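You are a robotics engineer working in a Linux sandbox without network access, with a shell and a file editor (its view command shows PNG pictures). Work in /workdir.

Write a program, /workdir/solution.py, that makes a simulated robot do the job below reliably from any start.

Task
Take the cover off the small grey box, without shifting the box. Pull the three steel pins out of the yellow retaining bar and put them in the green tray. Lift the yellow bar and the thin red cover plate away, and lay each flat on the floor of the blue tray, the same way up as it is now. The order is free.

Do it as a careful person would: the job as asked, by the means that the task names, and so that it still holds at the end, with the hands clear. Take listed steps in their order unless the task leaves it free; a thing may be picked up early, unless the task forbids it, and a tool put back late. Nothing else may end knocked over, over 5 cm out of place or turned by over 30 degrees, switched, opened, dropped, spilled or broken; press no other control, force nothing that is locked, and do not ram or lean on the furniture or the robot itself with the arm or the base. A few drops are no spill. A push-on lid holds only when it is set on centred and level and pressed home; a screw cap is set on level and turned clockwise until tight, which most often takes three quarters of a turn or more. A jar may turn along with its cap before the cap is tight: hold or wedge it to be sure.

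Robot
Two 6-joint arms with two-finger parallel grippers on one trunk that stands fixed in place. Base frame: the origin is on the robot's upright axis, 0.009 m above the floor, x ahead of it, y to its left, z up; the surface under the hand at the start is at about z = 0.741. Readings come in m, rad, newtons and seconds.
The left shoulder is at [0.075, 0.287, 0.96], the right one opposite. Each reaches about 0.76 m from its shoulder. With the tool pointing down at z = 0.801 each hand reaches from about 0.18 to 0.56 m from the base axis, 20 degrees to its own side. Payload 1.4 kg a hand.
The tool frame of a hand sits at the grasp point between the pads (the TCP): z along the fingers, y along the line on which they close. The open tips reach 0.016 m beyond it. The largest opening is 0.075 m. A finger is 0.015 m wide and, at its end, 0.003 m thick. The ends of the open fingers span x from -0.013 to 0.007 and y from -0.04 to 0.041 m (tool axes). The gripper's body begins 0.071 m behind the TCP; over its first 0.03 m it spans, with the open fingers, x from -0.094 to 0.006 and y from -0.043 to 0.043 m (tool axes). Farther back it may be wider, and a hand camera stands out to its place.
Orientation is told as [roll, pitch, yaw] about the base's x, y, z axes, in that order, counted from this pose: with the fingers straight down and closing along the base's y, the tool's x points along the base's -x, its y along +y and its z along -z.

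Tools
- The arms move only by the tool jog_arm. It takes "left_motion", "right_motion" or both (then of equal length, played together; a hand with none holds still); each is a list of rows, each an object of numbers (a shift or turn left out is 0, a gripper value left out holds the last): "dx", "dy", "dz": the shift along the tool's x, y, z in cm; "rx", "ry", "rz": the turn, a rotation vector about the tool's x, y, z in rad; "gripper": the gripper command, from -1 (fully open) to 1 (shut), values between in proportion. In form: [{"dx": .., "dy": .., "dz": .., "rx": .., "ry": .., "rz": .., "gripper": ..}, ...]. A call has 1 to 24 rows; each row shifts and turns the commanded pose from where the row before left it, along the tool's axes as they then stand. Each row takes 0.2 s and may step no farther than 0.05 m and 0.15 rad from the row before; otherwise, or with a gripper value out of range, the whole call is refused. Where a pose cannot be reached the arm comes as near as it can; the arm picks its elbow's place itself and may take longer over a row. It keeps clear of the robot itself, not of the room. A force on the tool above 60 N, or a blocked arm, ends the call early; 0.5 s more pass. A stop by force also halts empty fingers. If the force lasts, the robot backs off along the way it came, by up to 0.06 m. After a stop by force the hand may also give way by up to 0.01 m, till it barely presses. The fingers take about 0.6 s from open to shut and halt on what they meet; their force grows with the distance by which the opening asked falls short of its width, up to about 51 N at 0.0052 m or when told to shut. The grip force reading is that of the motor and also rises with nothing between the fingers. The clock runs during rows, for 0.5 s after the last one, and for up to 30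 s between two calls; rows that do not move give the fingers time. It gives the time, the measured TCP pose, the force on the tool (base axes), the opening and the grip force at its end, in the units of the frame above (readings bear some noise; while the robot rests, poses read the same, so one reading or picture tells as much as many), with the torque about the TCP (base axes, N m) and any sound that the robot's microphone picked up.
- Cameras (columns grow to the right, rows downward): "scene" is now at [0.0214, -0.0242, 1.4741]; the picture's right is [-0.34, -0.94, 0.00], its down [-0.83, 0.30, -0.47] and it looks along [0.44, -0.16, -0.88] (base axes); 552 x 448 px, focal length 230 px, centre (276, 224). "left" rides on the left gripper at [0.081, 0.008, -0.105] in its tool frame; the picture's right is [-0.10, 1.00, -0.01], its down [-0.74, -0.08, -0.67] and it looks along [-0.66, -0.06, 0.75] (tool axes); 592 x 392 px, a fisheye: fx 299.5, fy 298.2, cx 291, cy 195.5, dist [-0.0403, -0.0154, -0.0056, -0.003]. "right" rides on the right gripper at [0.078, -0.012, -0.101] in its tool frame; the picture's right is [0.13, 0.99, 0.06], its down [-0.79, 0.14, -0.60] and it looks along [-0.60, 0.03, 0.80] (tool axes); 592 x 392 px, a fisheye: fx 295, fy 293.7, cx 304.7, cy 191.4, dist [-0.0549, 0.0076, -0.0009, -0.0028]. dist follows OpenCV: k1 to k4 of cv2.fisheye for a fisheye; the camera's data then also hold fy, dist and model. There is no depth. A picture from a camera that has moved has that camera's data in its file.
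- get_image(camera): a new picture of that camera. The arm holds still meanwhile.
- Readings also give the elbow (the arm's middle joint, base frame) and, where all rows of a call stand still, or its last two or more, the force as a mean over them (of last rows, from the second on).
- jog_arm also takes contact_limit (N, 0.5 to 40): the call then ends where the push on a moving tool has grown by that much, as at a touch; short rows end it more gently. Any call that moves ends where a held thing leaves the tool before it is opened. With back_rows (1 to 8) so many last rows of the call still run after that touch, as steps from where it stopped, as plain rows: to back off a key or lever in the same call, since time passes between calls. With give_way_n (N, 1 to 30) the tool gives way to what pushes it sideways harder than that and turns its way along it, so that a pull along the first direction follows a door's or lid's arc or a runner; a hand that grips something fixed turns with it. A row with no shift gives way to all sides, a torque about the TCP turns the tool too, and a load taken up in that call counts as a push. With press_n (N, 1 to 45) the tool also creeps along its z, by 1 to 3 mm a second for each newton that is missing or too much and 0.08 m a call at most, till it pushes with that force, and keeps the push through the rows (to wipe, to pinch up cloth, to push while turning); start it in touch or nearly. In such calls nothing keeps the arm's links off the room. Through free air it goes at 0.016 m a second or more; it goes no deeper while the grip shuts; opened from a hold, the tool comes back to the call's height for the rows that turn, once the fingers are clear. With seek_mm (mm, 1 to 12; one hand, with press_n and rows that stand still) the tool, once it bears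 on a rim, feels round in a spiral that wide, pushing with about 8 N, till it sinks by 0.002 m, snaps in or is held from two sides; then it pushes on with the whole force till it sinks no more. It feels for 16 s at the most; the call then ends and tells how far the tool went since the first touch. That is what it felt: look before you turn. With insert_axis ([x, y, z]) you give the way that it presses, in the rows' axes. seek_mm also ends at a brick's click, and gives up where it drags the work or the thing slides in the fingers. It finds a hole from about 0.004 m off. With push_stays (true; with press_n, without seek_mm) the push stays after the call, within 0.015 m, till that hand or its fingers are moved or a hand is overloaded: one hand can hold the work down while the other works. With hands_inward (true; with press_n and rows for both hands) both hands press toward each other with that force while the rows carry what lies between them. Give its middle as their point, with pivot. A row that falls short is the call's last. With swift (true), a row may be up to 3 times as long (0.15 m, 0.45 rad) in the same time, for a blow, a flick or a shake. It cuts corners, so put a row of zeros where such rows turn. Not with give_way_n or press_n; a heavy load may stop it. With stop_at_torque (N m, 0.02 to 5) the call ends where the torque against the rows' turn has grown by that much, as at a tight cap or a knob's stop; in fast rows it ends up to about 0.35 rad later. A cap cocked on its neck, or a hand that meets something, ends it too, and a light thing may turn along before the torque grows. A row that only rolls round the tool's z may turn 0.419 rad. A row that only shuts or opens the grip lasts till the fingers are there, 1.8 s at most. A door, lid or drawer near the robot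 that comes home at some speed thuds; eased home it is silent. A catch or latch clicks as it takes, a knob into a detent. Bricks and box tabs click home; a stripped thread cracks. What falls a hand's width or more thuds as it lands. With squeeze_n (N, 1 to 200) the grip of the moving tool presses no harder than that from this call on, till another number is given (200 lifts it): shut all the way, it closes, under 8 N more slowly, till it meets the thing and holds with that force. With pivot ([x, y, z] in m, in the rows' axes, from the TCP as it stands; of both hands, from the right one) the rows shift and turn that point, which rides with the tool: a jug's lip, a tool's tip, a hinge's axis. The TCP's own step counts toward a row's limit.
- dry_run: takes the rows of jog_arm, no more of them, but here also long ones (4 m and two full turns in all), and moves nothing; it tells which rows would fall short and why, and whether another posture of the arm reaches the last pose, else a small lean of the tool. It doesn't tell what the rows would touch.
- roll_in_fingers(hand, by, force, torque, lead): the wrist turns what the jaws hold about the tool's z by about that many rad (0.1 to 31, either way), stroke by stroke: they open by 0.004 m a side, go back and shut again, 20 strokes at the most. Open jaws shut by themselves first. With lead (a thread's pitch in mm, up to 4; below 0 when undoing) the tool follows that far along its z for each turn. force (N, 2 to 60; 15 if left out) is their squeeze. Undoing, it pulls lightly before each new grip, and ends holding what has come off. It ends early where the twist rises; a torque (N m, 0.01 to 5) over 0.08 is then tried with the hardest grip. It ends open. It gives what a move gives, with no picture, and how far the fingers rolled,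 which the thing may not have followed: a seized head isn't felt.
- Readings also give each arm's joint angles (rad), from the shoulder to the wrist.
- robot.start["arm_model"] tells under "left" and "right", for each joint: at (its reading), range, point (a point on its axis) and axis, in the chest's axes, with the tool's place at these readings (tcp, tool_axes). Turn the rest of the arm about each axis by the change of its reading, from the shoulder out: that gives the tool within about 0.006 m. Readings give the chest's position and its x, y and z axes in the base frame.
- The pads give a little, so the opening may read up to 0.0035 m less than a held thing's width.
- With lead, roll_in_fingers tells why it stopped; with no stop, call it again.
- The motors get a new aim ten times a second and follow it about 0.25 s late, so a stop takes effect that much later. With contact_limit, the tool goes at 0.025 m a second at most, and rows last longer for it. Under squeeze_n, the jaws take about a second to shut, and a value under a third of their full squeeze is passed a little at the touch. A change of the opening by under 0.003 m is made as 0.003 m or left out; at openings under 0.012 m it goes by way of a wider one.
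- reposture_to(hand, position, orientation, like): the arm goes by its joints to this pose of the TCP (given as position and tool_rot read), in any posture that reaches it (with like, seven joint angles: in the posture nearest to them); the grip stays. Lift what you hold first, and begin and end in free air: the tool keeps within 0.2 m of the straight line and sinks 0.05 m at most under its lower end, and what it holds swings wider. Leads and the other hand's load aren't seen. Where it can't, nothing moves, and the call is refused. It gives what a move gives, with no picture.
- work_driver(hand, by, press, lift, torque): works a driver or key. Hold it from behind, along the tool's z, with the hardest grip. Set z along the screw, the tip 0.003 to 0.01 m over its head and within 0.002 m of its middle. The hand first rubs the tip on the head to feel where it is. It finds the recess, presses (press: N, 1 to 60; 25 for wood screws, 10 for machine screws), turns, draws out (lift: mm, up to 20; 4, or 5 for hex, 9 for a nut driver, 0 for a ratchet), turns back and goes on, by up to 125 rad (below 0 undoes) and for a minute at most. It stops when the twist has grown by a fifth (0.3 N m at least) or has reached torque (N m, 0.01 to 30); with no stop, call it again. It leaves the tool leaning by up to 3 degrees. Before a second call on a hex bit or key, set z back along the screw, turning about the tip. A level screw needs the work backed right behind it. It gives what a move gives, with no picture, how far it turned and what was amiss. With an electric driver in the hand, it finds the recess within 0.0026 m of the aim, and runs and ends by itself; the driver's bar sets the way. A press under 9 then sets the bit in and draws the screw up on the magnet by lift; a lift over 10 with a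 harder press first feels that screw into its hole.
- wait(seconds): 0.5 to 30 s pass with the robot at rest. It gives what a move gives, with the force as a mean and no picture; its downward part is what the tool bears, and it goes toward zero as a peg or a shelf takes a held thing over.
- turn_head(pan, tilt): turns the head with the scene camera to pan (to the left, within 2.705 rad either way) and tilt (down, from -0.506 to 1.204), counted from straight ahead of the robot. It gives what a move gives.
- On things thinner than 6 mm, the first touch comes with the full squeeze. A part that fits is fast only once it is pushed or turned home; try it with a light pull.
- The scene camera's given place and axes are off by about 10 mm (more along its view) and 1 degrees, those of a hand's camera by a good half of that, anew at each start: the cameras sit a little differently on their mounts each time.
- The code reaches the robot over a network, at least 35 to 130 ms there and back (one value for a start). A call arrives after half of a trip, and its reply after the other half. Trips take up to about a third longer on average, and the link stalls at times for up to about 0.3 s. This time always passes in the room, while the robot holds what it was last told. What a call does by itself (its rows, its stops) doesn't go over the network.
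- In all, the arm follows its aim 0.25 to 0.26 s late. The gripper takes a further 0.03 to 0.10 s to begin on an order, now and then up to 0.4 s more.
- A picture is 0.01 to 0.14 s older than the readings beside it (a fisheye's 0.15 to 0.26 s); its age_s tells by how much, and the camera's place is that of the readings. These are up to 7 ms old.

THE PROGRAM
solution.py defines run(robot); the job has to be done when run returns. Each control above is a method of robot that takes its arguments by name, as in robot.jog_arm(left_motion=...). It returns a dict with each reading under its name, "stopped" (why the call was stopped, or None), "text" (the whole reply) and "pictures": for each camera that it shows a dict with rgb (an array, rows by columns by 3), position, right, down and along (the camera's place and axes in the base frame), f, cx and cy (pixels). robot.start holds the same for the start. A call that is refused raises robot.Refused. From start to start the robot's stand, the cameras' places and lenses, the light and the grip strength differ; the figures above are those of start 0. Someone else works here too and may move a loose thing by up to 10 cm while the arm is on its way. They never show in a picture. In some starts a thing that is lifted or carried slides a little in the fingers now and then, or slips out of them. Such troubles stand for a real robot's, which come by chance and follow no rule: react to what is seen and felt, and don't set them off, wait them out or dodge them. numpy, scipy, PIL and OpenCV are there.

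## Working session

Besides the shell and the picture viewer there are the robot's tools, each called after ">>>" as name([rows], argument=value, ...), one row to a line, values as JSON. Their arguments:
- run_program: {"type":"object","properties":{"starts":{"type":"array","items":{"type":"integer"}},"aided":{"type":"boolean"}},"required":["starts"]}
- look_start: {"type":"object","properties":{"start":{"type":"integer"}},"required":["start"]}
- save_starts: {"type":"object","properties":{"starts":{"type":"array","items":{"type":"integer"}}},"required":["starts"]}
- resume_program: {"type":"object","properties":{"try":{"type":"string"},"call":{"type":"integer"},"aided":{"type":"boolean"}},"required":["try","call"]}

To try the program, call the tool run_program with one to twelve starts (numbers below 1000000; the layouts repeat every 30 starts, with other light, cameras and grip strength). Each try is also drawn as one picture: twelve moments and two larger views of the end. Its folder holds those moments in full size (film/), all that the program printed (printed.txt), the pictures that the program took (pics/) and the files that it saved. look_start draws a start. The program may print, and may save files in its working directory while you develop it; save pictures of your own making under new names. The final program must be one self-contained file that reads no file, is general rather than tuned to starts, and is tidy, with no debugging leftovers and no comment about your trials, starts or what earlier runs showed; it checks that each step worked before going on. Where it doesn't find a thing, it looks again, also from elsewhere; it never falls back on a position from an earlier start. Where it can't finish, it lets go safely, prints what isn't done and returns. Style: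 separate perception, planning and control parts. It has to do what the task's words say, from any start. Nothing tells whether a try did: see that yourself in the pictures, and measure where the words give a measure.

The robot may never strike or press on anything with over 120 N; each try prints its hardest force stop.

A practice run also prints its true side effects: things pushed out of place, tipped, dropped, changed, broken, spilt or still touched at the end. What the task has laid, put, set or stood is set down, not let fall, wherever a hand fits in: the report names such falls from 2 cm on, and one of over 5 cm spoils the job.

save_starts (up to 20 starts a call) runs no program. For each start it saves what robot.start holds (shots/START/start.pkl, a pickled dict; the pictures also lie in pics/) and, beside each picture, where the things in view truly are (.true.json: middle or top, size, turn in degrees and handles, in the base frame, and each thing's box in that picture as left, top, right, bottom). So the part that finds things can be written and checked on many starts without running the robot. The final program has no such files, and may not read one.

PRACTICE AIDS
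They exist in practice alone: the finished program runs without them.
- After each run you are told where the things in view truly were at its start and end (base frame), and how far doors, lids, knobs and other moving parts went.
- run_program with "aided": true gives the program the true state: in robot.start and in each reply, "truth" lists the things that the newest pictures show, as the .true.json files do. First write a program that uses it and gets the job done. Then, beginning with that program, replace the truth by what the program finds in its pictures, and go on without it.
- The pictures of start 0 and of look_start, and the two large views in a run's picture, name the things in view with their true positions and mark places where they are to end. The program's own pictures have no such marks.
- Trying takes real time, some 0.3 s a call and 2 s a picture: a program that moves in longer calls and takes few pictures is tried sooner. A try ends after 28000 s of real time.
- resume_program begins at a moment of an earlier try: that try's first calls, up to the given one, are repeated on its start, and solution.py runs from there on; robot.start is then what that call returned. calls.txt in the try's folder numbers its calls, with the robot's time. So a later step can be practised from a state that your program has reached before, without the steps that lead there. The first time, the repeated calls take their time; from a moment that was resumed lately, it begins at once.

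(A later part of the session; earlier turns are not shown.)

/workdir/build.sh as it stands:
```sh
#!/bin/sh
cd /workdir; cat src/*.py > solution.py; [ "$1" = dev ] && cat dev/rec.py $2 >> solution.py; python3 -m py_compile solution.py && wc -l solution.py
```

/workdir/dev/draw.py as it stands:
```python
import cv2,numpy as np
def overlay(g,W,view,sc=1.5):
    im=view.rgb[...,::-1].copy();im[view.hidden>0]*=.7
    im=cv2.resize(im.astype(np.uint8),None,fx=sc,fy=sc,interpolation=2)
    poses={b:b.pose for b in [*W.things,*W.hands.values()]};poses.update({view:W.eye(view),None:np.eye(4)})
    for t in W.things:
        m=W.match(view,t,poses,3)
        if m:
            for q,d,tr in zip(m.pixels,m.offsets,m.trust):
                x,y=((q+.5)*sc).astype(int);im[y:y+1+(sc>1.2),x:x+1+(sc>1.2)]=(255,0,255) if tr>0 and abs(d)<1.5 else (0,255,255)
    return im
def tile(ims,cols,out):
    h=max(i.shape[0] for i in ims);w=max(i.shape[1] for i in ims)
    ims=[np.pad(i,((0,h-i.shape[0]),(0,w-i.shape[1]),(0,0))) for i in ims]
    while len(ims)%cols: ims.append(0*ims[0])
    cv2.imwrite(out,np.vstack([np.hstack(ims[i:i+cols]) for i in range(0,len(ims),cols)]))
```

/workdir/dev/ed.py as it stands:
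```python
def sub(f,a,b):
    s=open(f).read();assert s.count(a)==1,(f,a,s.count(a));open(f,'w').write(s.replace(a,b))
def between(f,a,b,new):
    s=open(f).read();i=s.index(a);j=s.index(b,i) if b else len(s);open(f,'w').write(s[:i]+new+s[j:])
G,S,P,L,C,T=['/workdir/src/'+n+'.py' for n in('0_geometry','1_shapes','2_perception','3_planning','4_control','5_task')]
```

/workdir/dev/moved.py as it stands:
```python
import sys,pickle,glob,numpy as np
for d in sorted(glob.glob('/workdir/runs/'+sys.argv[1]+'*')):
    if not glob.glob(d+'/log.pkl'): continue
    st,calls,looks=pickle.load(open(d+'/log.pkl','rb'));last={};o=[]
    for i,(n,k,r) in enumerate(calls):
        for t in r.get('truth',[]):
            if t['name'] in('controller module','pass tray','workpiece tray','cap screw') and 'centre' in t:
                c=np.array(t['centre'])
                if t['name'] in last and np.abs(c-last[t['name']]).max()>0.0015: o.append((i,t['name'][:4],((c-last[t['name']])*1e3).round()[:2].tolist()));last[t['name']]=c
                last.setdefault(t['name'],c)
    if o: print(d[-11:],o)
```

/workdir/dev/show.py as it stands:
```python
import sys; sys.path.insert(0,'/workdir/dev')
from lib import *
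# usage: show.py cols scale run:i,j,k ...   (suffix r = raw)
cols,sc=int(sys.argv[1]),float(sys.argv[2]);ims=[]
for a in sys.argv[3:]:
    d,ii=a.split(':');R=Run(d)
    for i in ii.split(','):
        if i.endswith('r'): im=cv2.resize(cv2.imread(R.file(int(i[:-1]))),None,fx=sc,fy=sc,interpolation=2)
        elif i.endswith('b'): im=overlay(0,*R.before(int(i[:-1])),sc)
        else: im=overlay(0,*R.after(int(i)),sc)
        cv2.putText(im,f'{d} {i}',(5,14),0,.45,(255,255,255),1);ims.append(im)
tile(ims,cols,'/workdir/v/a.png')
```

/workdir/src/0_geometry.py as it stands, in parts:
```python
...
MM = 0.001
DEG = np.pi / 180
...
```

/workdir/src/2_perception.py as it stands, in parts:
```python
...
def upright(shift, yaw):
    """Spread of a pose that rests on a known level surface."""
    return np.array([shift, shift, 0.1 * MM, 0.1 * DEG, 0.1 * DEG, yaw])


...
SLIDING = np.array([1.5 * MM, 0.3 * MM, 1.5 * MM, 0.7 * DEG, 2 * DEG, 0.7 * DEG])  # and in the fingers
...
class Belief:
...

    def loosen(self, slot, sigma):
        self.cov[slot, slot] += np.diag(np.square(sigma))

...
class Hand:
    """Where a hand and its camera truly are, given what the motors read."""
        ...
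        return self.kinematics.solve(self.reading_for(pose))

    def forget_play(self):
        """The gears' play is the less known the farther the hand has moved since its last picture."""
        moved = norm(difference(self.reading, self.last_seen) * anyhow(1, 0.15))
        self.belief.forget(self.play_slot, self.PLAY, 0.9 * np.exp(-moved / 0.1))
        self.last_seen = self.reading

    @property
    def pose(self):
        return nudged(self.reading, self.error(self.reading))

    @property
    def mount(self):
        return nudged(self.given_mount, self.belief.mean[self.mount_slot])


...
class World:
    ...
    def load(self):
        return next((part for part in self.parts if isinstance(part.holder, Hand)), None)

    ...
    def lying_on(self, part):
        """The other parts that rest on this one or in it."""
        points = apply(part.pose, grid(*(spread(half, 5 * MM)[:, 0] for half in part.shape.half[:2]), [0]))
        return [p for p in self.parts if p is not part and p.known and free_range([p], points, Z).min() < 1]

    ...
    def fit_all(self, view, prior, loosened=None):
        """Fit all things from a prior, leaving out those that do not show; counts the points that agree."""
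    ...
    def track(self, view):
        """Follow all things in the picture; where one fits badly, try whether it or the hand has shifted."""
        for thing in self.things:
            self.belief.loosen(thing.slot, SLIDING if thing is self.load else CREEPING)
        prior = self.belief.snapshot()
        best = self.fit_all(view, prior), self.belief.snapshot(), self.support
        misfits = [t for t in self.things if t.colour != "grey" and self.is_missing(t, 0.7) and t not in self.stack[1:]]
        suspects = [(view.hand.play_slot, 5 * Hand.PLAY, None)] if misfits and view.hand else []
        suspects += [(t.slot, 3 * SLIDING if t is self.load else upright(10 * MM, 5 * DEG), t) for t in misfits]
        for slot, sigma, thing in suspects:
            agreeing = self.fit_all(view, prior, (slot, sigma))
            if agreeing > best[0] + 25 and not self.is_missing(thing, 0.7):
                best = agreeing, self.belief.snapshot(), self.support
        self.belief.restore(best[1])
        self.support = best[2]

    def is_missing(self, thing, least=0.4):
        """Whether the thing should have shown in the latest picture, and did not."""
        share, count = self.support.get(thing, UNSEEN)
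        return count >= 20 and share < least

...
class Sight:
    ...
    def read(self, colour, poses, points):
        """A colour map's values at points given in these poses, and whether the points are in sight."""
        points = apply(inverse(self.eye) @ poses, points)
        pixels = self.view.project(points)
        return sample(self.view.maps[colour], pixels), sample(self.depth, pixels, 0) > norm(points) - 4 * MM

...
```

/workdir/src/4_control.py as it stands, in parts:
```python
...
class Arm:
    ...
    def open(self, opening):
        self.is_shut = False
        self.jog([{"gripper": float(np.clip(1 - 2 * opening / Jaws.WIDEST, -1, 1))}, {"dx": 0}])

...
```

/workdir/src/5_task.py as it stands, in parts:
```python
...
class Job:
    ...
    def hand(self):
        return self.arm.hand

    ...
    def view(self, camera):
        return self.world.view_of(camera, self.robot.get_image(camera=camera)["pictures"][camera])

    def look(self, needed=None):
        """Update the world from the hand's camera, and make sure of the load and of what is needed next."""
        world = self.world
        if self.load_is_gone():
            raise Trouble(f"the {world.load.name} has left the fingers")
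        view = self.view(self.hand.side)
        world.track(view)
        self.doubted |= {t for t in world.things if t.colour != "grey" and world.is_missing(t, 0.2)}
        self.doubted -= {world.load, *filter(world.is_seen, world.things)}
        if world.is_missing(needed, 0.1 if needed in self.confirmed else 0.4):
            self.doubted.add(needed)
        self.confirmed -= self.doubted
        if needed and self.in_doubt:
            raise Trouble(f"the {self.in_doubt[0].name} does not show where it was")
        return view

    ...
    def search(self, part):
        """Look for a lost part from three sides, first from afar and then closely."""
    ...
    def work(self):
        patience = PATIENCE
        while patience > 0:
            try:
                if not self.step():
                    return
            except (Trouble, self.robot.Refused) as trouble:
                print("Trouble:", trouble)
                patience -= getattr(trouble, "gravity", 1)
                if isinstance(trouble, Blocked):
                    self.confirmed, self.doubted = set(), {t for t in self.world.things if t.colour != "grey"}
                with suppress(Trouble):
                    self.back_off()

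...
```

```bash
cd /workdir && ./build.sh dev; ls runs/023_start122/pics | wc -l; cat mont.py; cat dev/lib.py
```

```text
1825 solution.py
210
import sys,cv2,numpy as np
out,cols,sc=sys.argv[1],int(sys.argv[2]),float(sys.argv[3])
ims=[cv2.resize(cv2.imread(f),None,fx=sc,fy=sc,interpolation=cv2.INTER_CUBIC if sc>1 else cv2.INTER_AREA) for f in sys.argv[4:]]
for im,f in zip(ims,sys.argv[4:]): cv2.putText(im,f.split('/')[-1],(2,12),0,0.45,(0,255,255),1)
h=max(i.shape[0] for i in ims);w=max(i.shape[1] for i in ims)
ims=[np.pad(i,((0,h-i.shape[0]),(0,w-i.shape[1]),(0,0))) for i in ims]
while len(ims)%cols: ims.append(0*ims[0])
cv2.imwrite(out,np.vstack([np.hstack(ims[i:i+cols]) for i in range(0,len(ims),cols)]))
import sys,pickle,time,glob,io,os,json
sys.path.insert(0,'/workdir/dev')
from draw import *
for f in sorted(glob.glob('/workdir/src/*.py')): exec(compile(open(f).read(),f,'exec'))
np.set_printoptions(precision=1,suppress=True,linewidth=200)
class _U(pickle.Unpickler):
    def persistent_load(s,k): return globals()[k]
def undump(b):
    W=_U(io.BytesIO(b)).load()
    for h in W.hands.values():
        if not hasattr(h,'play_slot'): h.play_slot=slice(h.slot.stop-6,h.slot.stop)
    if not hasattr(W,'stack'): W.stack=[W.box]
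    for t in (W.green,W.blue,W.box,*W.parts): t.__dict__.setdefault('last_pose',np.eye(4))
    return W
class Run:
    def __init__(s,d):
        s.d=d if os.path.isdir(d) else '/workdir/runs/'+d
        s.start,s.calls,s.looks=pickle.load(open(s.d+'/log.pkl','rb'))
        s.files=sorted([f for f in glob.glob(s.d+'/pics/*.png') if not os.path.basename(f).startswith('000_')],key=lambda f:int(os.path.basename(f).split('_')[0]))
    def file(s,i):
        l=s.looks[i];return s.files[l['n']-1] if l['n'] else f"{s.d}/pics/000_{l['cam']}.png"
    def pic(s,i): return dict(s.looks[i]['pic'],rgb=cv2.imread(s.file(i))[...,::-1].copy())
    def before(s,i):
        W=undump(s.looks[i]['world']);return W,W.view_of(s.looks[i]['cam'],s.pic(i))
    def after(s,i):
        W0,v=s.before(i)
        if 'after' not in s.looks[i]: return W0,v
        W=undump(s.looks[i]['after']);v.hand=W.hands.get(s.looks[i]['cam']);return W,v
```

>>> run_program(starts=[121,122,123,128], aided=true)

```text
start 121: the program ran to its end; ended at 363 s after 223 calls; force stops 0; side effects: none; picture: runs/024_start121/film.png
truly, at the start (base frame, m): dowel pin middle [0.515, 0.025, 0.827], turned -93.0 degrees; pass tray top [0.383, -0.024, 0.745], turned -3.0 degrees; dowel pin middle [0.513, -0.031, 0.827], turned -93.0 degrees; dowel pin middle [0.51, -0.087, 0.827], turned -93.0 degrees; dowel pin holder middle [0.513, -0.031, 0.813], turned -93.0 degrees; workpiece tray top [0.672, -0.039, 0.745], turned -93.0 degrees; blank plate middle [0.513, -0.031, 0.803], turned -93.0 degrees; controller module middle [0.513, -0.031, 0.771], turned -3.0 degrees; pass tray middle [0.383, -0.024, 0.754], turned -3.0 degrees; cap screw middle [0.468, 0.123, 0.748], turned -124.0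 degrees; workpiece tray middle [0.672, -0.039, 0.748], turned -93.0 degrees
truly, at the end (base frame, m): dowel pin middle [0.383, 0.0, 0.763], turned -96.0 degrees; pass tray top [0.383, -0.024, 0.745], turned -3.0 degrees; dowel pin middle [0.398, -0.033, 0.763], turned -92.0 degrees; dowel pin middle [0.372, -0.056, 0.763], turned 151.0 degrees; dowel pin holder middle [0.672, -0.044, 0.753], turned -138.0 degrees; workpiece tray top [0.672, -0.039, 0.745], turned -93.0 degrees; blank plate middle [0.645, -0.004, 0.747], turned -123.0 degrees; controller module middle [0.513, -0.031, 0.771], turned -3.0 degrees; cap screw middle [0.468, 0.123, 0.748], turned -124.0 degrees; pass tray middle [0.383, -0.024, 0.754], turned -3.0 degrees
Trouble: the blue tray does not show where it was
Done: the pins are in the green tray, and the bar and the plate lie flat in the blue tray.

start 122: the program ran to its end; ended at 386 s after 234 calls; force stops 0; side effects: none; picture: runs/024_start122/film.png
truly, at the start (base frame, m): dowel pin middle [0.559, 0.078, 0.837], turned -131.0 degrees; pass tray top [0.424, 0.12, 0.755], turned -41.0 degrees; dowel pin middle [0.523, 0.035, 0.837], turned -131.0 degrees; dowel pin middle [0.486, -0.007, 0.837], turned -131.0 degrees; dowel pin holder middle [0.523, 0.035, 0.823], turned -131.0 degrees; workpiece tray top [0.644, -0.069, 0.755], turned -131.0 degrees; blank plate middle [0.523, 0.035, 0.813], turned -131.0 degrees; controller module middle [0.523, 0.035, 0.781], turned -41.0 degrees; pass tray middle [0.424, 0.12, 0.763], turned -41.0 degrees; cap screw middle [0.648, 0.291, 0.758], turned -88.0 degrees; workpiece tray middle [0.644, -0.069, 0.758], turned -131.0 degrees
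truly, at the end (base frame, m): dowel pin middle [0.453, 0.139, 0.773], turned -131.0 degrees; pass tray top [0.424, 0.12, 0.755], turned -41.0 degrees; dowel pin middle [0.375, 0.102, 0.773], turned -131.0 degrees; dowel pin middle [0.411, 0.103, 0.773], turned -131.0 degrees; dowel pin holder middle [0.642, -0.074, 0.763], turned -176.0 degrees; workpiece tray top [0.644, -0.069, 0.755], turned -131.0 degrees; blank plate middle [0.641, -0.019, 0.757], turned -130.0 degrees; controller module middle [0.523, 0.035, 0.781], turned -41.0 degrees; pass tray middle [0.424, 0.12, 0.763], turned -41.0 degrees; cap screw middle [0.648, 0.291, 0.758], turned -88.0 degrees
Trouble: the red plate does not show where it was
Done: the pins are in the green tray, and the bar and the plate lie flat in the blue tray.

start 123: the program ran to its end; ended at 363 s after 221 calls; force stops 0; side effects: none; picture: runs/024_start123/film.png
truly, at the start (base frame, m): dowel pin middle [0.532, -0.037, 0.83], turned -139.0 degrees; pass tray top [0.405, 0.025, 0.748], turned -49.0 degrees; dowel pin middle [0.49, -0.074, 0.83], turned -139.0 degrees; dowel pin middle [0.447, -0.11, 0.83], turned -139.0 degrees; dowel pin holder middle [0.49, -0.074, 0.816], turned -139.0 degrees; workpiece tray top [0.594, -0.195, 0.748], turned -139.0 degrees; blank plate middle [0.49, -0.074, 0.806], turned -139.0 degrees; controller module middle [0.49, -0.074, 0.774], turned -49.0 degrees; pass tray middle [0.405, 0.025, 0.757], turned -49.0 degrees; workpiece tray middle [0.594, -0.195, 0.751], turned -139.0 degrees; cap screw middle [0.593, 0.157, 0.752], turned -111.0 degrees
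truly, at the end (base frame, m): dowel pin middle [0.436, 0.041, 0.766], turned -142.0 degrees; pass tray top [0.402, 0.028, 0.748], turned -51.0 degrees; dowel pin middle [0.386, -0.025, 0.766], turned -140.0 degrees; dowel pin middle [0.385, 0.013, 0.766], turned -141.0 degrees; dowel pin holder middle [0.595, -0.195, 0.756], turned -179.0 degrees; workpiece tray top [0.594, -0.195, 0.748], turned -139.0 degrees; blank plate middle [0.589, -0.245, 0.75], turned -154.0 degrees; controller module middle [0.49, -0.074, 0.774], turned -49.0 degrees; pass tray middle [0.402, 0.028, 0.757], turned -51.0 degrees; workpiece tray middle [0.594, -0.195, 0.751], turned -139.0 degrees; cap screw middle [0.593, 0.157, 0.752], turned -111.0 degrees
Done: the pins are in the green tray, and the bar and the plate lie flat in the blue tray.

start 128: the program ran to its end; ended at 409 s after 249 calls; force stops 0; side effects: blank red tipped; picture: runs/024_start128/film.png
truly, at the start (base frame, m): dowel pin middle [0.518, -0.04, 0.831], turned -140.0 degrees; pass tray top [0.392, 0.024, 0.749], turned -50.0 degrees; dowel pin middle [0.475, -0.076, 0.831], turned -140.0 degrees; dowel pin middle [0.431, -0.112, 0.831], turned -140.0 degrees; dowel pin holder middle [0.475, -0.076, 0.817], turned -140.0 degrees; workpiece tray top [0.576, -0.2, 0.749], turned -140.0 degrees; blank plate middle [0.475, -0.076, 0.807], turned -140.0 degrees; controller module middle [0.475, -0.076, 0.775], turned -50.0 degrees; pass tray middle [0.392, 0.024, 0.757], turned -50.0 degrees; workpiece tray middle [0.576, -0.2, 0.752], turned -140.0 degrees
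truly, at the end (base frame, m): dowel pin middle [0.42, 0.045, 0.767], turned -141.0 degrees; pass tray top [0.392, 0.024, 0.749], turned -50.0 degrees; dowel pin middle [0.373, -0.023, 0.767], turned -171.0 degrees; dowel pin middle [0.374, 0.01, 0.767], turned -141.0 degrees; dowel pin holder middle [0.578, -0.199, 0.757], turned 180.0 degrees; workpiece tray top [0.577, -0.2, 0.749], turned -140.0 degrees; blank plate middle [0.567, -0.243, 0.751], turned 84.0 degrees; controller module middle [0.475, -0.076, 0.775], turned -50.0 degrees; workpiece tray middle [0.577, -0.2, 0.752], turned -140.0 degrees; pass tray middle [0.392, 0.024, 0.757], turned -50.0 degrees
Trouble: stopped in row 11 (right hand): the held thing left the tool; the commanded pose is now the measured one
Done: the pins are in the green tray, and the bar and the plate lie flat in the blue tray.
Not checked: the plate slipped out on the way, and its two faces look alike.
```

```bash
cd /workdir && grep -B3 -A2 "does not show" runs/024_start121/log.txt runs/024_start122/log.txt -h | cut -c1-250; echo; grep -h -B4 -A14 STOPPED runs/024_start128/log.txt | cut -c1-250; python3 dev/moved.py 024
```

```text
[34 t60] look 9 ['take', 'pick', 'look'] MISSING blue tray | gre:1.00/45 blu:0.35/129 gre:1.00/72 red:1.00/32 yel:1.00/109 pin1:0.90/20 pin2:0.69/39 pin3:0.83/47
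[34 t60] plan_place pin 1 right cost 0.27 w 10/10 lean 0/0 head 132/132 grip [-1.8 -1.3 16.2] spot [-24.    0.    9.5] yaw 0 tilt 0 q3 0.93/1.67 cpu 0.1
[37 t68] look 10 ['step', 'place', 'look'] MISSING blue tray | gre:1.00/120 blu:0.10/20 gre:0.99/98 red:1.00/47 yel:1.00/101 pin1:0.95/19 pin2:0.91/53 pin3:0.88/69
[37 t68] PRINT Trouble: the blue tray does not show where it was
[43 t80] look 11 ['confirm', 'look_at', 'look']  | gre:- blu:0.52/177 gre:0.84/19 red:0.98/51 yel:0.99/86 pin1:0.95/19 pin2:0.74/58 pin3:0.87/84
[46 t85] look 12 ['confirm', 'look_at', 'look']  | gre:0.79/14 blu:0.51/176 gre:0.83/87 red:1.00/37 yel:0.99/112 pin1:0.95/19 pin2:0.83/30 pin3:0.80/50
--
[20 t35] plan_pick pin 1 right cost 1.19 w 10/30 lean 20/20 head 49/49 grip [-2.5  0.  18.4] spot [-24.    0.    9.5] yaw 0 tilt 0 q3 1.10/1.06 cpu 0.2
[24 t42] look 6 ['pick', 'approach', 'look']  | gre:0.99/123 blu:0.96/155 gre:0.99/120 red:0.82/44 yel:0.68/106 pin1:0.73/60 pin2:0.62/37 pin3:0.45/47
[27 t46] look 7 ['pick', 'approach', 'look'] MISSING red plate | gre:1.00/118 blu:0.97/158 gre:0.98/108 red:0.15/33 yel:0.54/68 pin1:0.86/66 pin2:0.72/36 pin3:0.56/48
[27 t46] PRINT Trouble: the red plate does not show where it was
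[34 t58] look 8 ['confirm', 'look_at', 'look']  | gre:1.00/128 blu:0.99/141 gre:0.96/99 red:0.64/50 yel:0.61/119 pin1:0.68/60 pin2:0.59/37 pin3:0.85/47
[38 t64] look 9 ['confirm', 'look_at', 'look']  | gre:1.00/103 blu:0.85/94 gre:0.81/86 red:0.94/34 yel:0.75/114 pin1:0.76/58 pin2:0.76/37 pin3:0.73/45

[171 t278] shut [(0.039, 15.4)]
[172 t278] look 44 ['take', 'pick', 'look']  | gre:0.99/129 blu:0.97/93 gre:0.73/146 red:1.00/74 yel:1.00/97 pin1:0.95/39 pin2:0.42/55 pin3:0.74/72
[175 t282] look 45 ['take', 'pick', 'look']  | gre:0.99/129 blu:0.99/90 gre:0.76/101 red:1.00/74 yel:1.00/101 pin1:0.93/40 pin2:0.41/54 pin3:0.79/72
[175 t282] plan_place red plate right cost 3.21 w 40/40 lean 20/20 head 39/39 grip [-1.2  0.1 18. ] spot [-36. -36.  -1.] yaw 0 tilt 0 q3 1.38/1.06 cpu 0.1
[176 t286] STOPPED stopped in row 11 (right hand): the held thing left the tool; the commanded pose is now the measured one
[177 t287] PRINT Trouble: stopped in row 11 (right hand): the held thing left the tool; the commanded pose is now the measured one
[186 t301] look 46 ['search', 'look_at', 'look'] MISSING pin 2 | gre:1.00/63 blu:0.96/76 gre:0.72/78 yel:0.97/98 pin1:- pin2:0.35/37 pin3:0.89/19
[189 t306] look 47 ['search', 'look_at', 'look']  | gre:1.00/74 blu:0.97/73 gre:0.73/118 yel:1.00/12 pin1:0.77/39 pin2:0.45/40 pin3:0.84/49
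[192 t312] look 48 ['search', 'look_at', 'look']  | gre:0.99/133 blu:0.98/65 gre:0.99/99 yel:1.00/82 pin1:0.81/54 pin2:0.48/48 pin3:0.77/57
[192 t312] LOCATE red plate [ 439.8 -173.3   -0.1] yaw -40 tilt 9 sure 3.6 cpu 2.1 [([0.436, -0.168, 0.747], 140.0, 180)]
[195 t321] look 49 ['search', 'look_at', 'look']  | gre:1.00/54 blu:0.74/97 gre:0.70/124 yel:0.95/108 pin1:- pin2:- pin3:0.44/9
[198 t326] look 50 ['search', 'look_at', 'look']  | gre:1.00/105 blu:0.96/100 gre:0.91/87 yel:1.00/34 pin1:0.93/29 pin2:0.50/40 pin3:0.86/49
[201 t332] look 51 ['search', 'look_at', 'look']  | gre:1.00/33 blu:0.99/102 gre:0.92/142 yel:1.00/94 pin1:- pin2:- pin3:-
[201 t332] LOCATE red plate [ 438.5 -173.7    2. ] yaw 139 tilt 0 sure 3.3 cpu 2.2 [([0.436, -0.168, 0.747], 140.0, 180)]
[201 t332] plan_pick red plate right cost 5.48 w 40/60 lean 0/0 head -41/-96 grip [-2.   0.  15.3] spot [-36. -30.  -1.] yaw 45 tilt 0 q3 1.50/0.75 cpu 0.1
[205 t341] look 52 ['pick', 'approach', 'look']  | gre:- blu:0.98/56 gre:0.76/214 red:1.00/108 yel:1.00/25 pin1:- pin2:- pin3:-
[208 t345] look 53 ['pick', 'approach', 'look']  | gre:- blu:0.98/56 gre:0.75/218 red:1.00/118 yel:1.00/16 pin1:- pin2:- pin3:-
[215 t354] look 54 ['pick', 'approach', 'look']  | gre:- blu:0.96/56 gre:0.78/218 red:1.00/118 yel:1.00/15 pin1:- pin2:- pin3:-
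[216 t357] shut [(0.0391, 14.7)]
24_start123 [(109, 'pass', [-3.0, 3.0])]
```

```bash
cd /workdir && OMP_NUM_THREADS=1 python3 dev/show.py 2 1.5 024_start121:11,12 024_start122:7r,7
```

```text
(no output)
```

View /workdir/v/a.png

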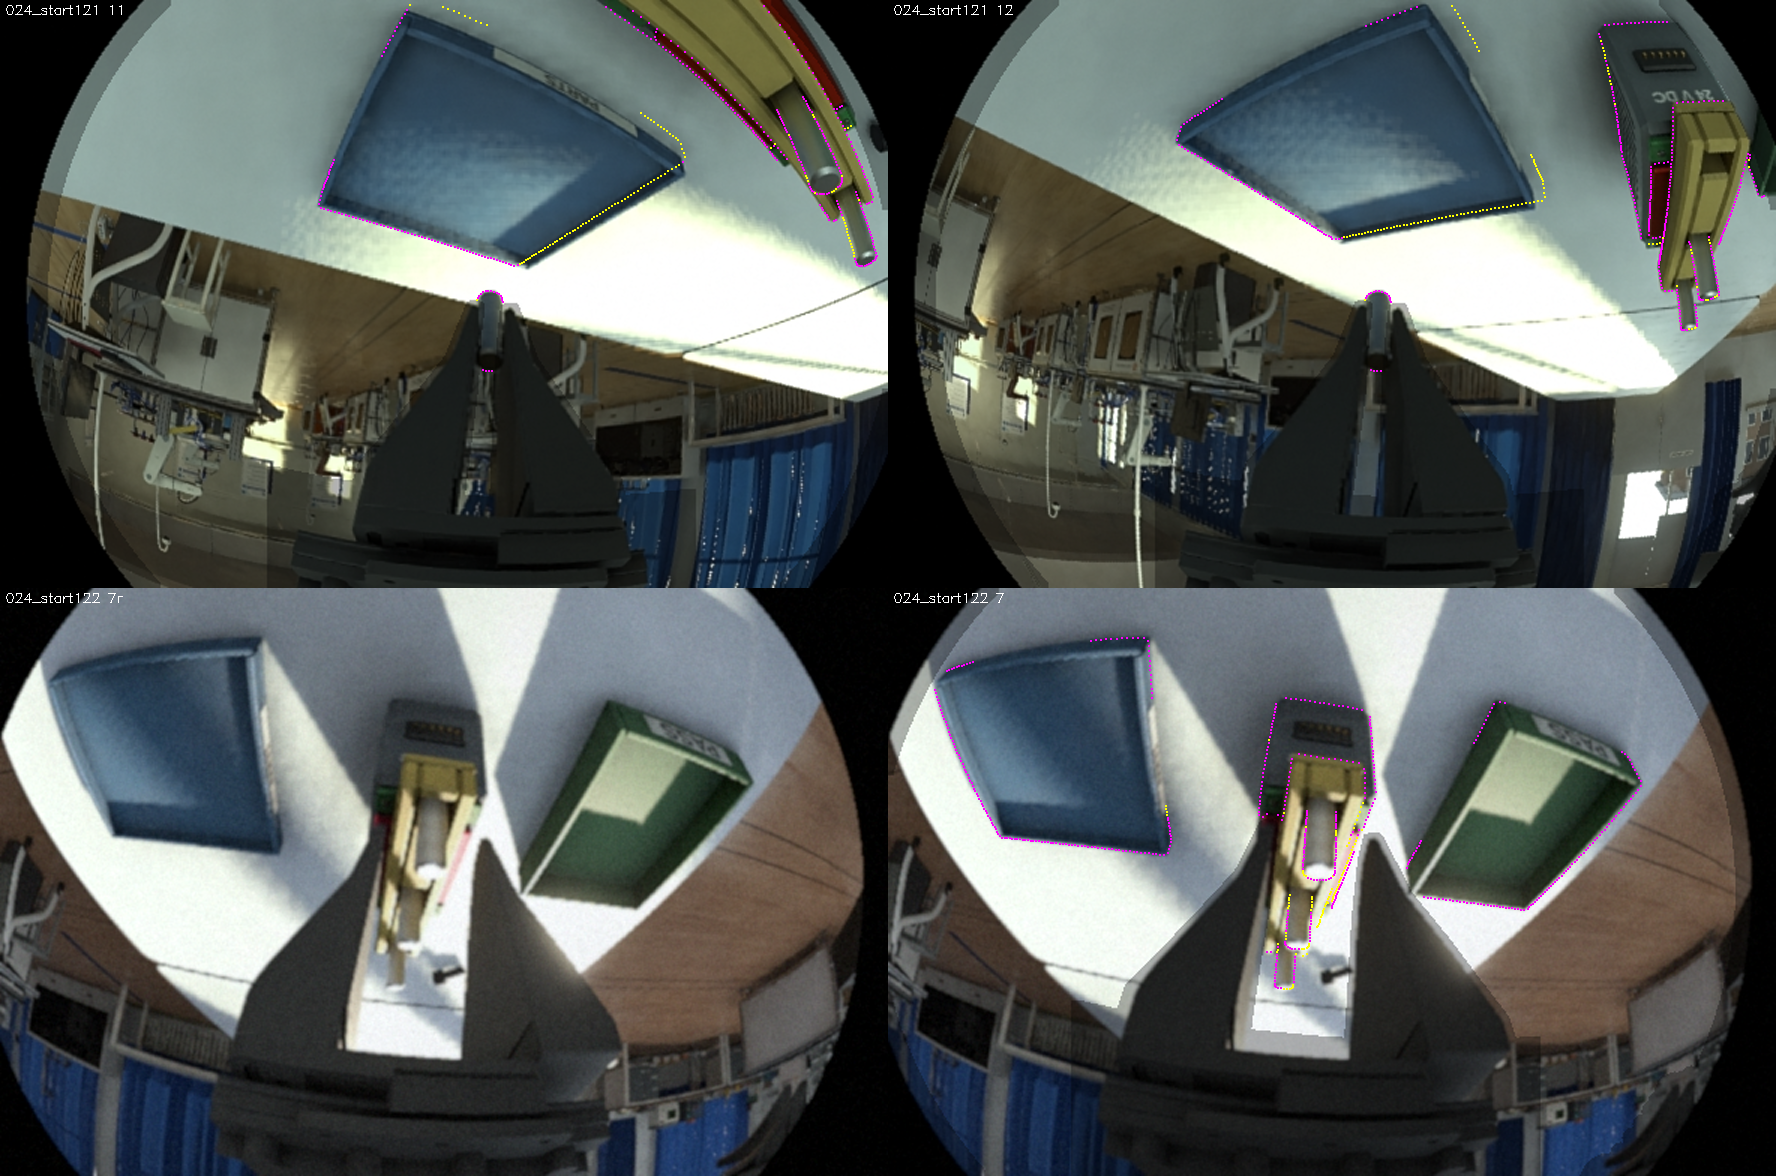

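```bash
cd /workdir && ls runs/023_start122/pics/*.png | wc -l; F=$(ls runs/023_start122/pics/*right.png | sed -n '48,100p' | awk 'NR%2==1' | head -20); python3 mont.py v/a.png 5 0.62 $F
```

```text
105
```

View /workdir/v/a.png

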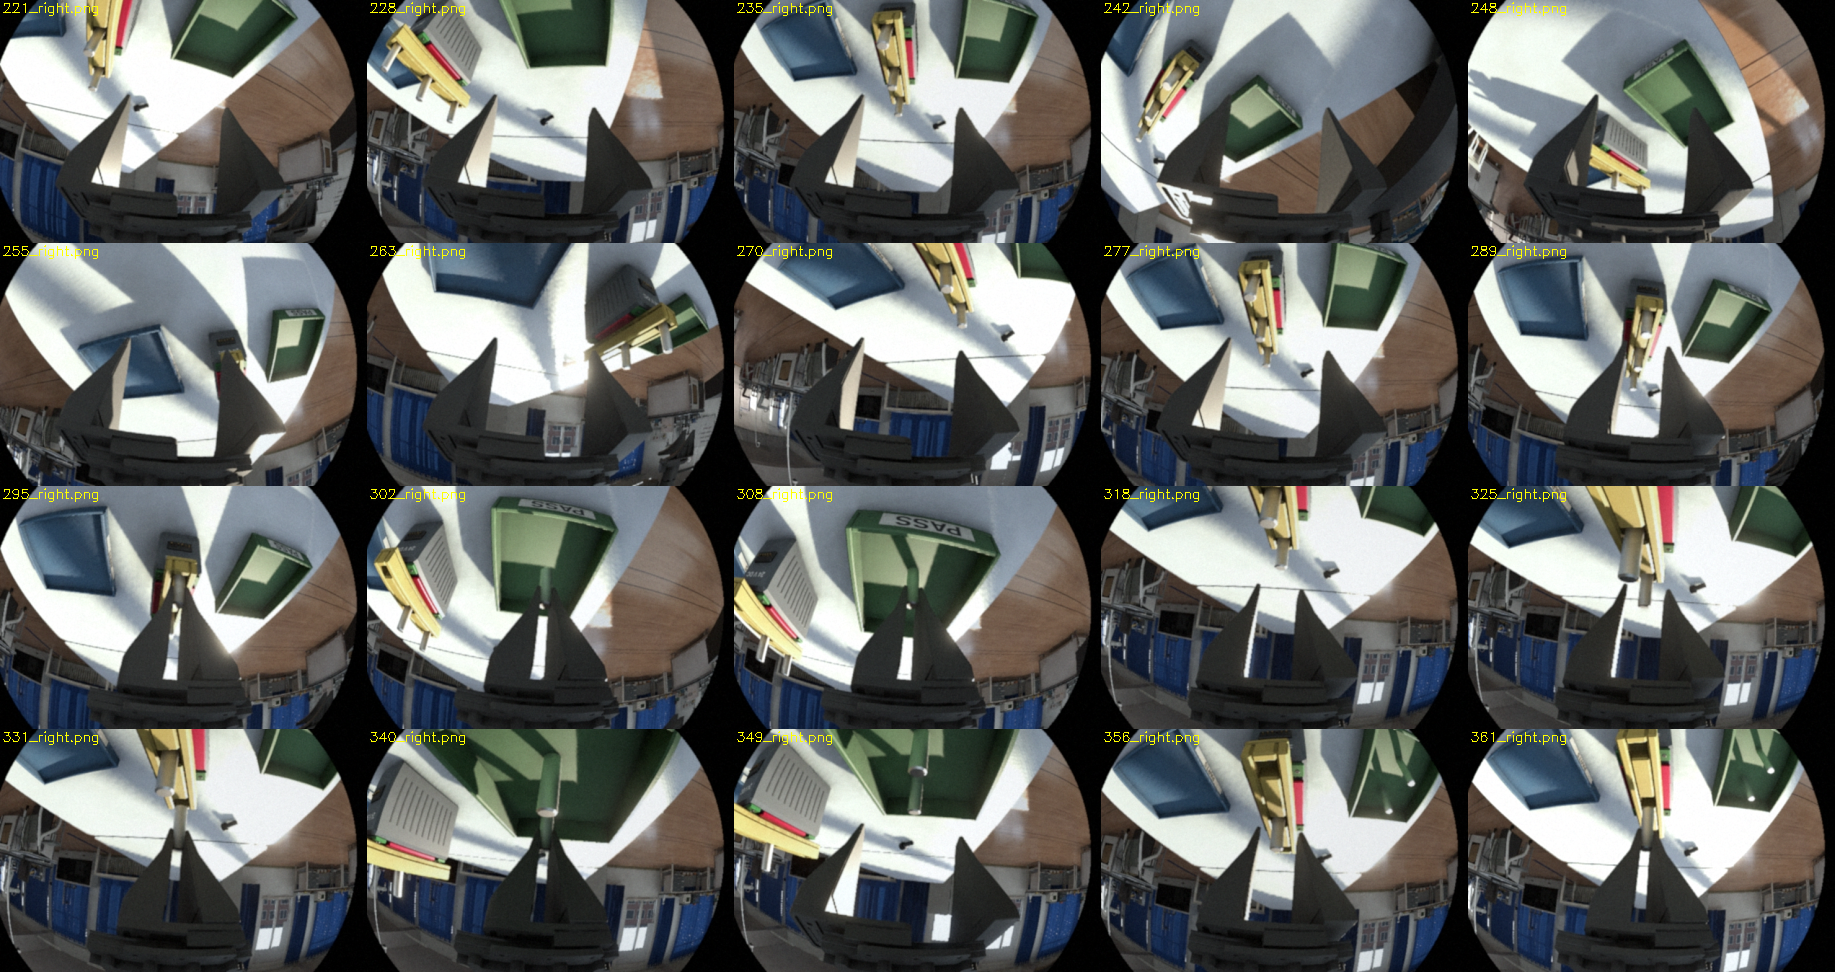

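```bash
cd /workdir && cat > dev/slips.py <<'E'
import sys,pickle,glob,os,numpy as np
tot=0;n=0
for d in sorted(glob.glob('/workdir/runs/*')):
    if not os.path.exists(d+'/log.pkl') or os.path.basename(d)<sys.argv[1]: continue
    try: st,C,L=pickle.load(open(d+'/log.pkl','rb'))
    except Exception: continue
    inj='DROP' in open(d+'/printed.txt').read()
    tot+=1;last={};ev=None
    for i,(nm,k,r) in enumerate(C):
        s='left' if 'left_motion' in k else 'right'
        prev=dict(last)
        for t in r.get('truth',[]):
            if 'centre' in t: last[t['name']]=t
        if r.get('stopped') and 'left the tool' in r['stopped'] and 'squeeze_n' not in k:
            w=[c[2][s+'_opening'] for c in C[:i] if s+'_opening' in c[2]][-1]
            if w>0.035: ev=(i,prev['blank plate'],r[s+'_position'],r['stopped'].split()[3],len(k[s+'_motion']))
        if ev and ('squeeze_n' in k or i==len(C)-1):
            b=last['controller module'];a=np.radians(b['yaw']);R=np.array([[np.sin(a),-np.cos(a),0],[np.cos(a),np.sin(a),0],[0,0,1]])
            f=lambda p:(R@(np.array(p)-b['centre'])*1e3+[0,0,30]).round().astype(int)
            p=last['blank plate']
            print(os.path.basename(d),'inj' if inj else '   ','row',ev[3],'/',ev[4],'from',f(ev[1]['centre']),'tcp',f(ev[2]),'landed',f(p['centre']),'dyaw',round((p['yaw']-ev[1]['yaw']+90)%180-90),'tilt',p['tilt']);ev=None;n+=1
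print(tot,n)
E
python3 dev/slips.py 008; grep -l "blue tray does not" runs/*/printed.txt; grep -h "look [345] " runs/02[0-4]*/log.txt | grep -o "blu:[0-9.]*/[0-9]*" | awk -F'[:/]' '$2<0.85' | tr '\n' ' '
```

```text
009_start4     row 20 / 20 from [ 1 -1 71] tcp [ 14 155  35] landed [  8 151   6] dyaw -15 tilt 0
009_start6     row 18 / 23 from [ 1  0 72] tcp [-27 149  55] landed [-22 132  22] dyaw 31 tilt 0
013_start24     row 20 / 24 from [ 3 -1 72] tcp [ 35 201  47] landed [ 28 181   6] dyaw -28 tilt 0
014_start12 inj row 9 / 16 from [ 1 -1 70] tcp [17 76 75] landed [20 29 20] dyaw 2 tilt 90
014_start13 inj row 3 / 7 from [ 0  0 62] tcp [ 6  5 85] landed [-1  1 62] dyaw 0 tilt 0
015_start6     row 6 / 9 from [ 37 197  29] tcp [ 33 197  32] landed [ 31 199   6] dyaw 0 tilt 0
017_start39 inj row 20 / 24 from [51 -3 68] tcp [ 87 114  53] landed [111  93   2] dyaw 1 tilt 0
018_start32     row 21 / 24 from [ 1 -2 66] tcp [88 52 62] landed [109  43   2] dyaw -1 tilt 0
018_start32     row 8 / 22 from [108  43  12] tcp [64 61 55] landed [83 56  2] dyaw 0 tilt 0
020_start49 inj row 9 / 24 from [ 0  0 69] tcp [68 -5 96] landed [46 -2 62] dyaw 0 tilt 0
020_start49 inj row 23 / 24 from [47 -2 69] tcp [ 68 140  53] landed [102 120  10] dyaw -1 tilt 16
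021_start56     row 15 / 24 from [ 1 -1 72] tcp [104  12  54] landed [95  9  2] dyaw -2 tilt 0
021_start57     row 7 / 24 from [ 0  0 71] tcp [48  2 97] landed [20  0 62] dyaw -1 tilt 0
021_start57     row 6 / 9 from [-31 123  27] tcp [-27 125  29] landed [-33 123   6] dyaw 0 tilt 0
021_start58     row 16 / 24 from [ 1 -1 69] tcp [93 26 60] landed [97 14  2] dyaw 16 tilt 0
022_start67 inj row 18 / 24 from [ 2  2 67] tcp [99 52 58] landed [96 34  2] dyaw -2 tilt 0
022_start69 inj row 6 / 7 from [ 0  0 62] tcp [ 2 -4 92] landed [ 3 -1 62] dyaw -1 tilt 0
022_start69 inj row 9 / 10 from [ 6 -1 67] tcp [51 -4 96] landed [ 89 -22   2] dyaw 32 tilt 0
024_start128     row 11 / 24 from [ 2 -1 69] tcp [99  7 80] landed [90 46  2] dyaw -80 tilt 180
104 19
runs/018_start34/printed.txt
runs/023_start121/printed.txt
runs/023_start123/printed.txt
runs/024_start121/printed.txt
blu:0.50/92 blu:0.70/149 blu:0.54/84 blu:0.82/162 
```

```bash
cd /workdir && python3 - <<'E'
import sys; sys.path.insert(0,'dev')
from ed import *
sub(P,'''    def loosen(self, slot, sigma):
        self.cov''','''    def loosen(self, slot, sigma, change=0):
        self.mean[slot] += change
        self.cov''')
sub(P,'''    @property
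    def load(self):''','''    @property
    def landmarks(self):
        """The things that ought to show clearly: the coloured ones, save for the plate while it is covered."""
        return [t for t in self.things if t.colour != "grey" and not (t is self.plate and self.lying_on(t))]

    @property
    def load(self):''')
between(P,'''        misfits = [t for t in self.things if t.colour''','''            if agreeing > best[0] + 25''','''        misfits, astray = [t for t in self.landmarks if self.is_missing(t, 0.7)], upright(10 * MM, 5 * DEG)
        suspects = [(None, view.hand.play_slot, 5 * Hand.PLAY)] if misfits and view.hand else []
        suspects += [(t, t.slot, 3 * SLIDING if t is self.load else astray) for t in misfits]
        if self.is_missing(self.blue, 0.85):  # being nearly square, it may have been found a quarter turn off
            suspects.append((self.blue, self.blue.slot, astray, np.r_[np.zeros(5), np.pi / 2]))
        for thing, *loosened in suspects:
            agreeing = self.fit_all(view, prior, loosened)
''')
sub(T,'''{t for t in world.things if t.colour != "grey" and world.is_missing(t, 0.2)}''','''{thing for thing in world.landmarks if world.is_missing(thing, 0.2)}''')
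sub(T,'''set(), {t for t in self.world.things if t.colour != "grey"}''','''set(), set(self.world.landmarks)''')
E
cat dev/sup.py; cat dev/draw.py | head -40; ls runs | cut -c1-3 | uniq -c | tr '\n' ' '; du -sh runs
```

```text
import sys; sys.path.insert(0,'/workdir/dev')
from lib import *
np.set_printoptions(precision=2)
D={}
for d in sorted(sum([glob.glob(f'/workdir/runs/{a}*') for a in sys.argv[1:]],[])):
    R=Run(d)
    for j,l in enumerate(R.looks):
        if 'after' in l:
            W=undump(l['after'])
            for t,s in W.support.items():
                if s.count>=20:
                    k=t.name[:3 if t.shape is PIN else 9]+(' held' if isinstance(t.holder,Hand) else ' covered' if t is W.plate and W.lying_on(t) else ' tray' if t.holder in(W.green,W.blue) else '')+(' scene' if l['cam']=='scene' else '')
                    D.setdefault(k,[]).append((s.share,s.count,d[14:]+f':{j}'))
for k,v in sorted(D.items()):
    print(f'{k:24}',len(v),np.percentile([x[0] for x in v],[0,1,5,20,50]),[(round(a,2),b,c) for a,b,c in sorted((float(a),b,c) for a,b,c in v)[:3]])
import cv2,numpy as np
def overlay(g,W,view,sc=1.5):
    im=view.rgb[...,::-1].copy();im[view.hidden>0]*=.7
    im=cv2.resize(im.astype(np.uint8),None,fx=sc,fy=sc,interpolation=2)
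    poses={b:b.pose for b in [*W.things,*W.hands.values()]};poses.update({view:W.eye(view),None:np.eye(4)})
    for t in W.things:
        m=W.match(view,t,poses,3)
        if m:
            for q,d,tr in zip(m.pixels,m.offsets,m.trust):
                x,y=((q+.5)*sc).astype(int);im[y:y+1+(sc>1.2),x:x+1+(sc>1.2)]=(255,0,255) if tr>0 and abs(d)<1.5 else (0,255,255)
    return im
def tile(ims,cols,out):
    h=max(i.shape[0] for i in ims);w=max(i.shape[1] for i in ims)
    ims=[np.pad(i,((0,h-i.shape[0]),(0,w-i.shape[1]),(0,0))) for i in ims]
    while len(ims)%cols: ims.append(0*ims[0])
    cv2.imwrite(out,np.vstack([np.hstack(ims[i:i+cols]) for i in range(0,len(ims),cols)]))
      1 003       4 005       3 006       1 007       2 008      12 009       1 010       2 011       4 012      12 013      12 014       4 015      12 016       8 017       6 018       6 019       6 020      12 021       8 022      12 023       4 024 4.7G	runs
```

```bash
cd /workdir && python3 - <<'E'
import re,glob,os
rows=[]
for f in sorted(glob.glob('runs/0[12]*/log.txt')):
    d=f.split('/')[1]
    if d<'015' : continue
    if 'DROP' in open(f).read() or 'MOVE' in open(f).read(): continue
    for l in open(f):
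        m=re.search(r"look (\d+) \[(.*?)\]",l)
        if not m: continue
        for n,s,c in re.findall(r' (red|yel|blu):([\d.]+)/(\d+)',l)+[('green',*x) for x in re.findall(r'\| gre:([\d.]+)/(\d+)',l)]:
            if int(c)>=20 and float(s)<0.6: rows.append((n,d,int(m[1]),float(s),int(c),m[2].split(',')[1].strip(" '")))
import itertools
for k,g in itertools.groupby(sorted(rows),key=lambda r:r[:2]):
    print(*k,' '.join(f"{r[2]}{r[5][0]}:{r[3]}/{r[4]}" for r in g)[:200])
E
```

```text
blu 016_start15 22p:0.58/48 27p:0.4/42 30p:0.43/30
blu 016_start2 44p:0.56/173
blu 016_start28 46p:0.54/155
blu 024_start121 3l:0.5/92 5l:0.54/84 6a:0.34/126 7a:0.3/130 8p:0.29/128 9p:0.35/129 10p:0.1/20 11l:0.52/177 12l:0.51/176
blu 024_start122 18p:0.04/26
blu 024_start123 53p:0.53/175 54p:0.4/164 55p:0.42/163 56p:0.41/197
green 016_start29 132l:0.32/28
green 021_start65 28p:0.58/137 29p:0.58/136
green 024_start121 14s:0.47/45
green 024_start122 4l:0.52/31
red 015_start0 38l:0.33/73 41l:0.42/88
red 016_start10 27p:0.59/74
red 016_start15 10p:0.53/47 11p:0.38/56 12p:0.47/57 13p:0.51/49 44a:0.5/134 45a:0.51/134 46a:0.49/134 47a:0.49/134 48p:0.47/66
red 016_start2 15a:0.43/63 16p:0.41/64 40a:0.58/122
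red 016_start24 24a:0.59/74 25p:0.57/77
red 016_start27 3l:0.54/46 5l:0.46/35 23a:0.55/80 24a:0.54/78 25p:0.56/82 31a:0.55/85 32a:0.51/85
red 016_start28 33a:0.55/82 34a:0.42/64
red 016_start29 8l:0.0/24 71l:0.0/29 72l:0.0/21 107a:0.0/31 110l:0.0/21
red 021_start51 15a:0.59/58
red 021_start54 24a:0.59/76 26p:0.58/78
red 021_start55 23a:0.58/71 27p:0.56/73
red 021_start59 33p:0.56/79
red 021_start65 26p:0.59/71
red 024_start121 48a:0.58/126 49p:0.42/65
red 024_start122 3l:0.55/47 5l:0.43/35 7a:0.15/33 10a:0.48/46 26p:0.55/40 29a:0.53/83 30a:0.54/83 31p:0.52/83 37a:0.55/85
red 024_start123 3l:0.53/45 16a:0.56/95 34l:0.21/29 37l:0.16/31 40a:0.56/78 41a:0.44/63 47p:0.0/26 49a:0.52/118 50a:0.59/124
red 024_start128 30p:0.43/49
yel 016_start10 30p:0.58/88
yel 016_start15 31a:0.55/164 32a:0.36/166 34a:0.52/164 35a:0.4/166 36a:0.38/162 37p:0.5/78 38p:0.55/77
yel 016_start2 28p:0.51/95
yel 016_start20 21p:0.47/59
yel 016_start26 19p:0.52/54
yel 016_start27 19p:0.43/77 20p:0.58/76
yel 016_start29 3l:0.02/48 4l:0.0/37 5l:0.0/47 6a:0.0/37 7a:0.0/62 8l:0.0/44 9l:0.0/43 10l:0.0/34 11l:0.0/47 12l:0.0/50 14l:0.0/29 15l:0.0/30 16l:0.0/28 17l:0.0/28 18l:0.0/32 19l:0.0/30 20l:0.0/28 21l:0.0/32 22l:0.0/
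yel 021_start51 20p:0.57/70 21p:0.51/68
yel 021_start52 22p:0.59/64
yel 021_start65 21p:0.54/78
yel 024_start122 7a:0.54/68 11a:0.52/67 12a:0.55/65 20a:0.44/63 25p:0.42/81 26p:0.54/79 32p:0.55/123 40p:0.59/107
yel 024_start123 20p:0.59/122 21p:0.4/112 22p:0.37/108 40a:0.49/162 42p:0.58/100 43p:0.59/100
```

```bash
cd /workdir && OMP_NUM_THREADS=1 python3 dev/show.py 3 1.05 024_start123:54,21,40,47,49 016_start15:44,32 024_start121:49 024_start122:20
```

```text
(no output)
```

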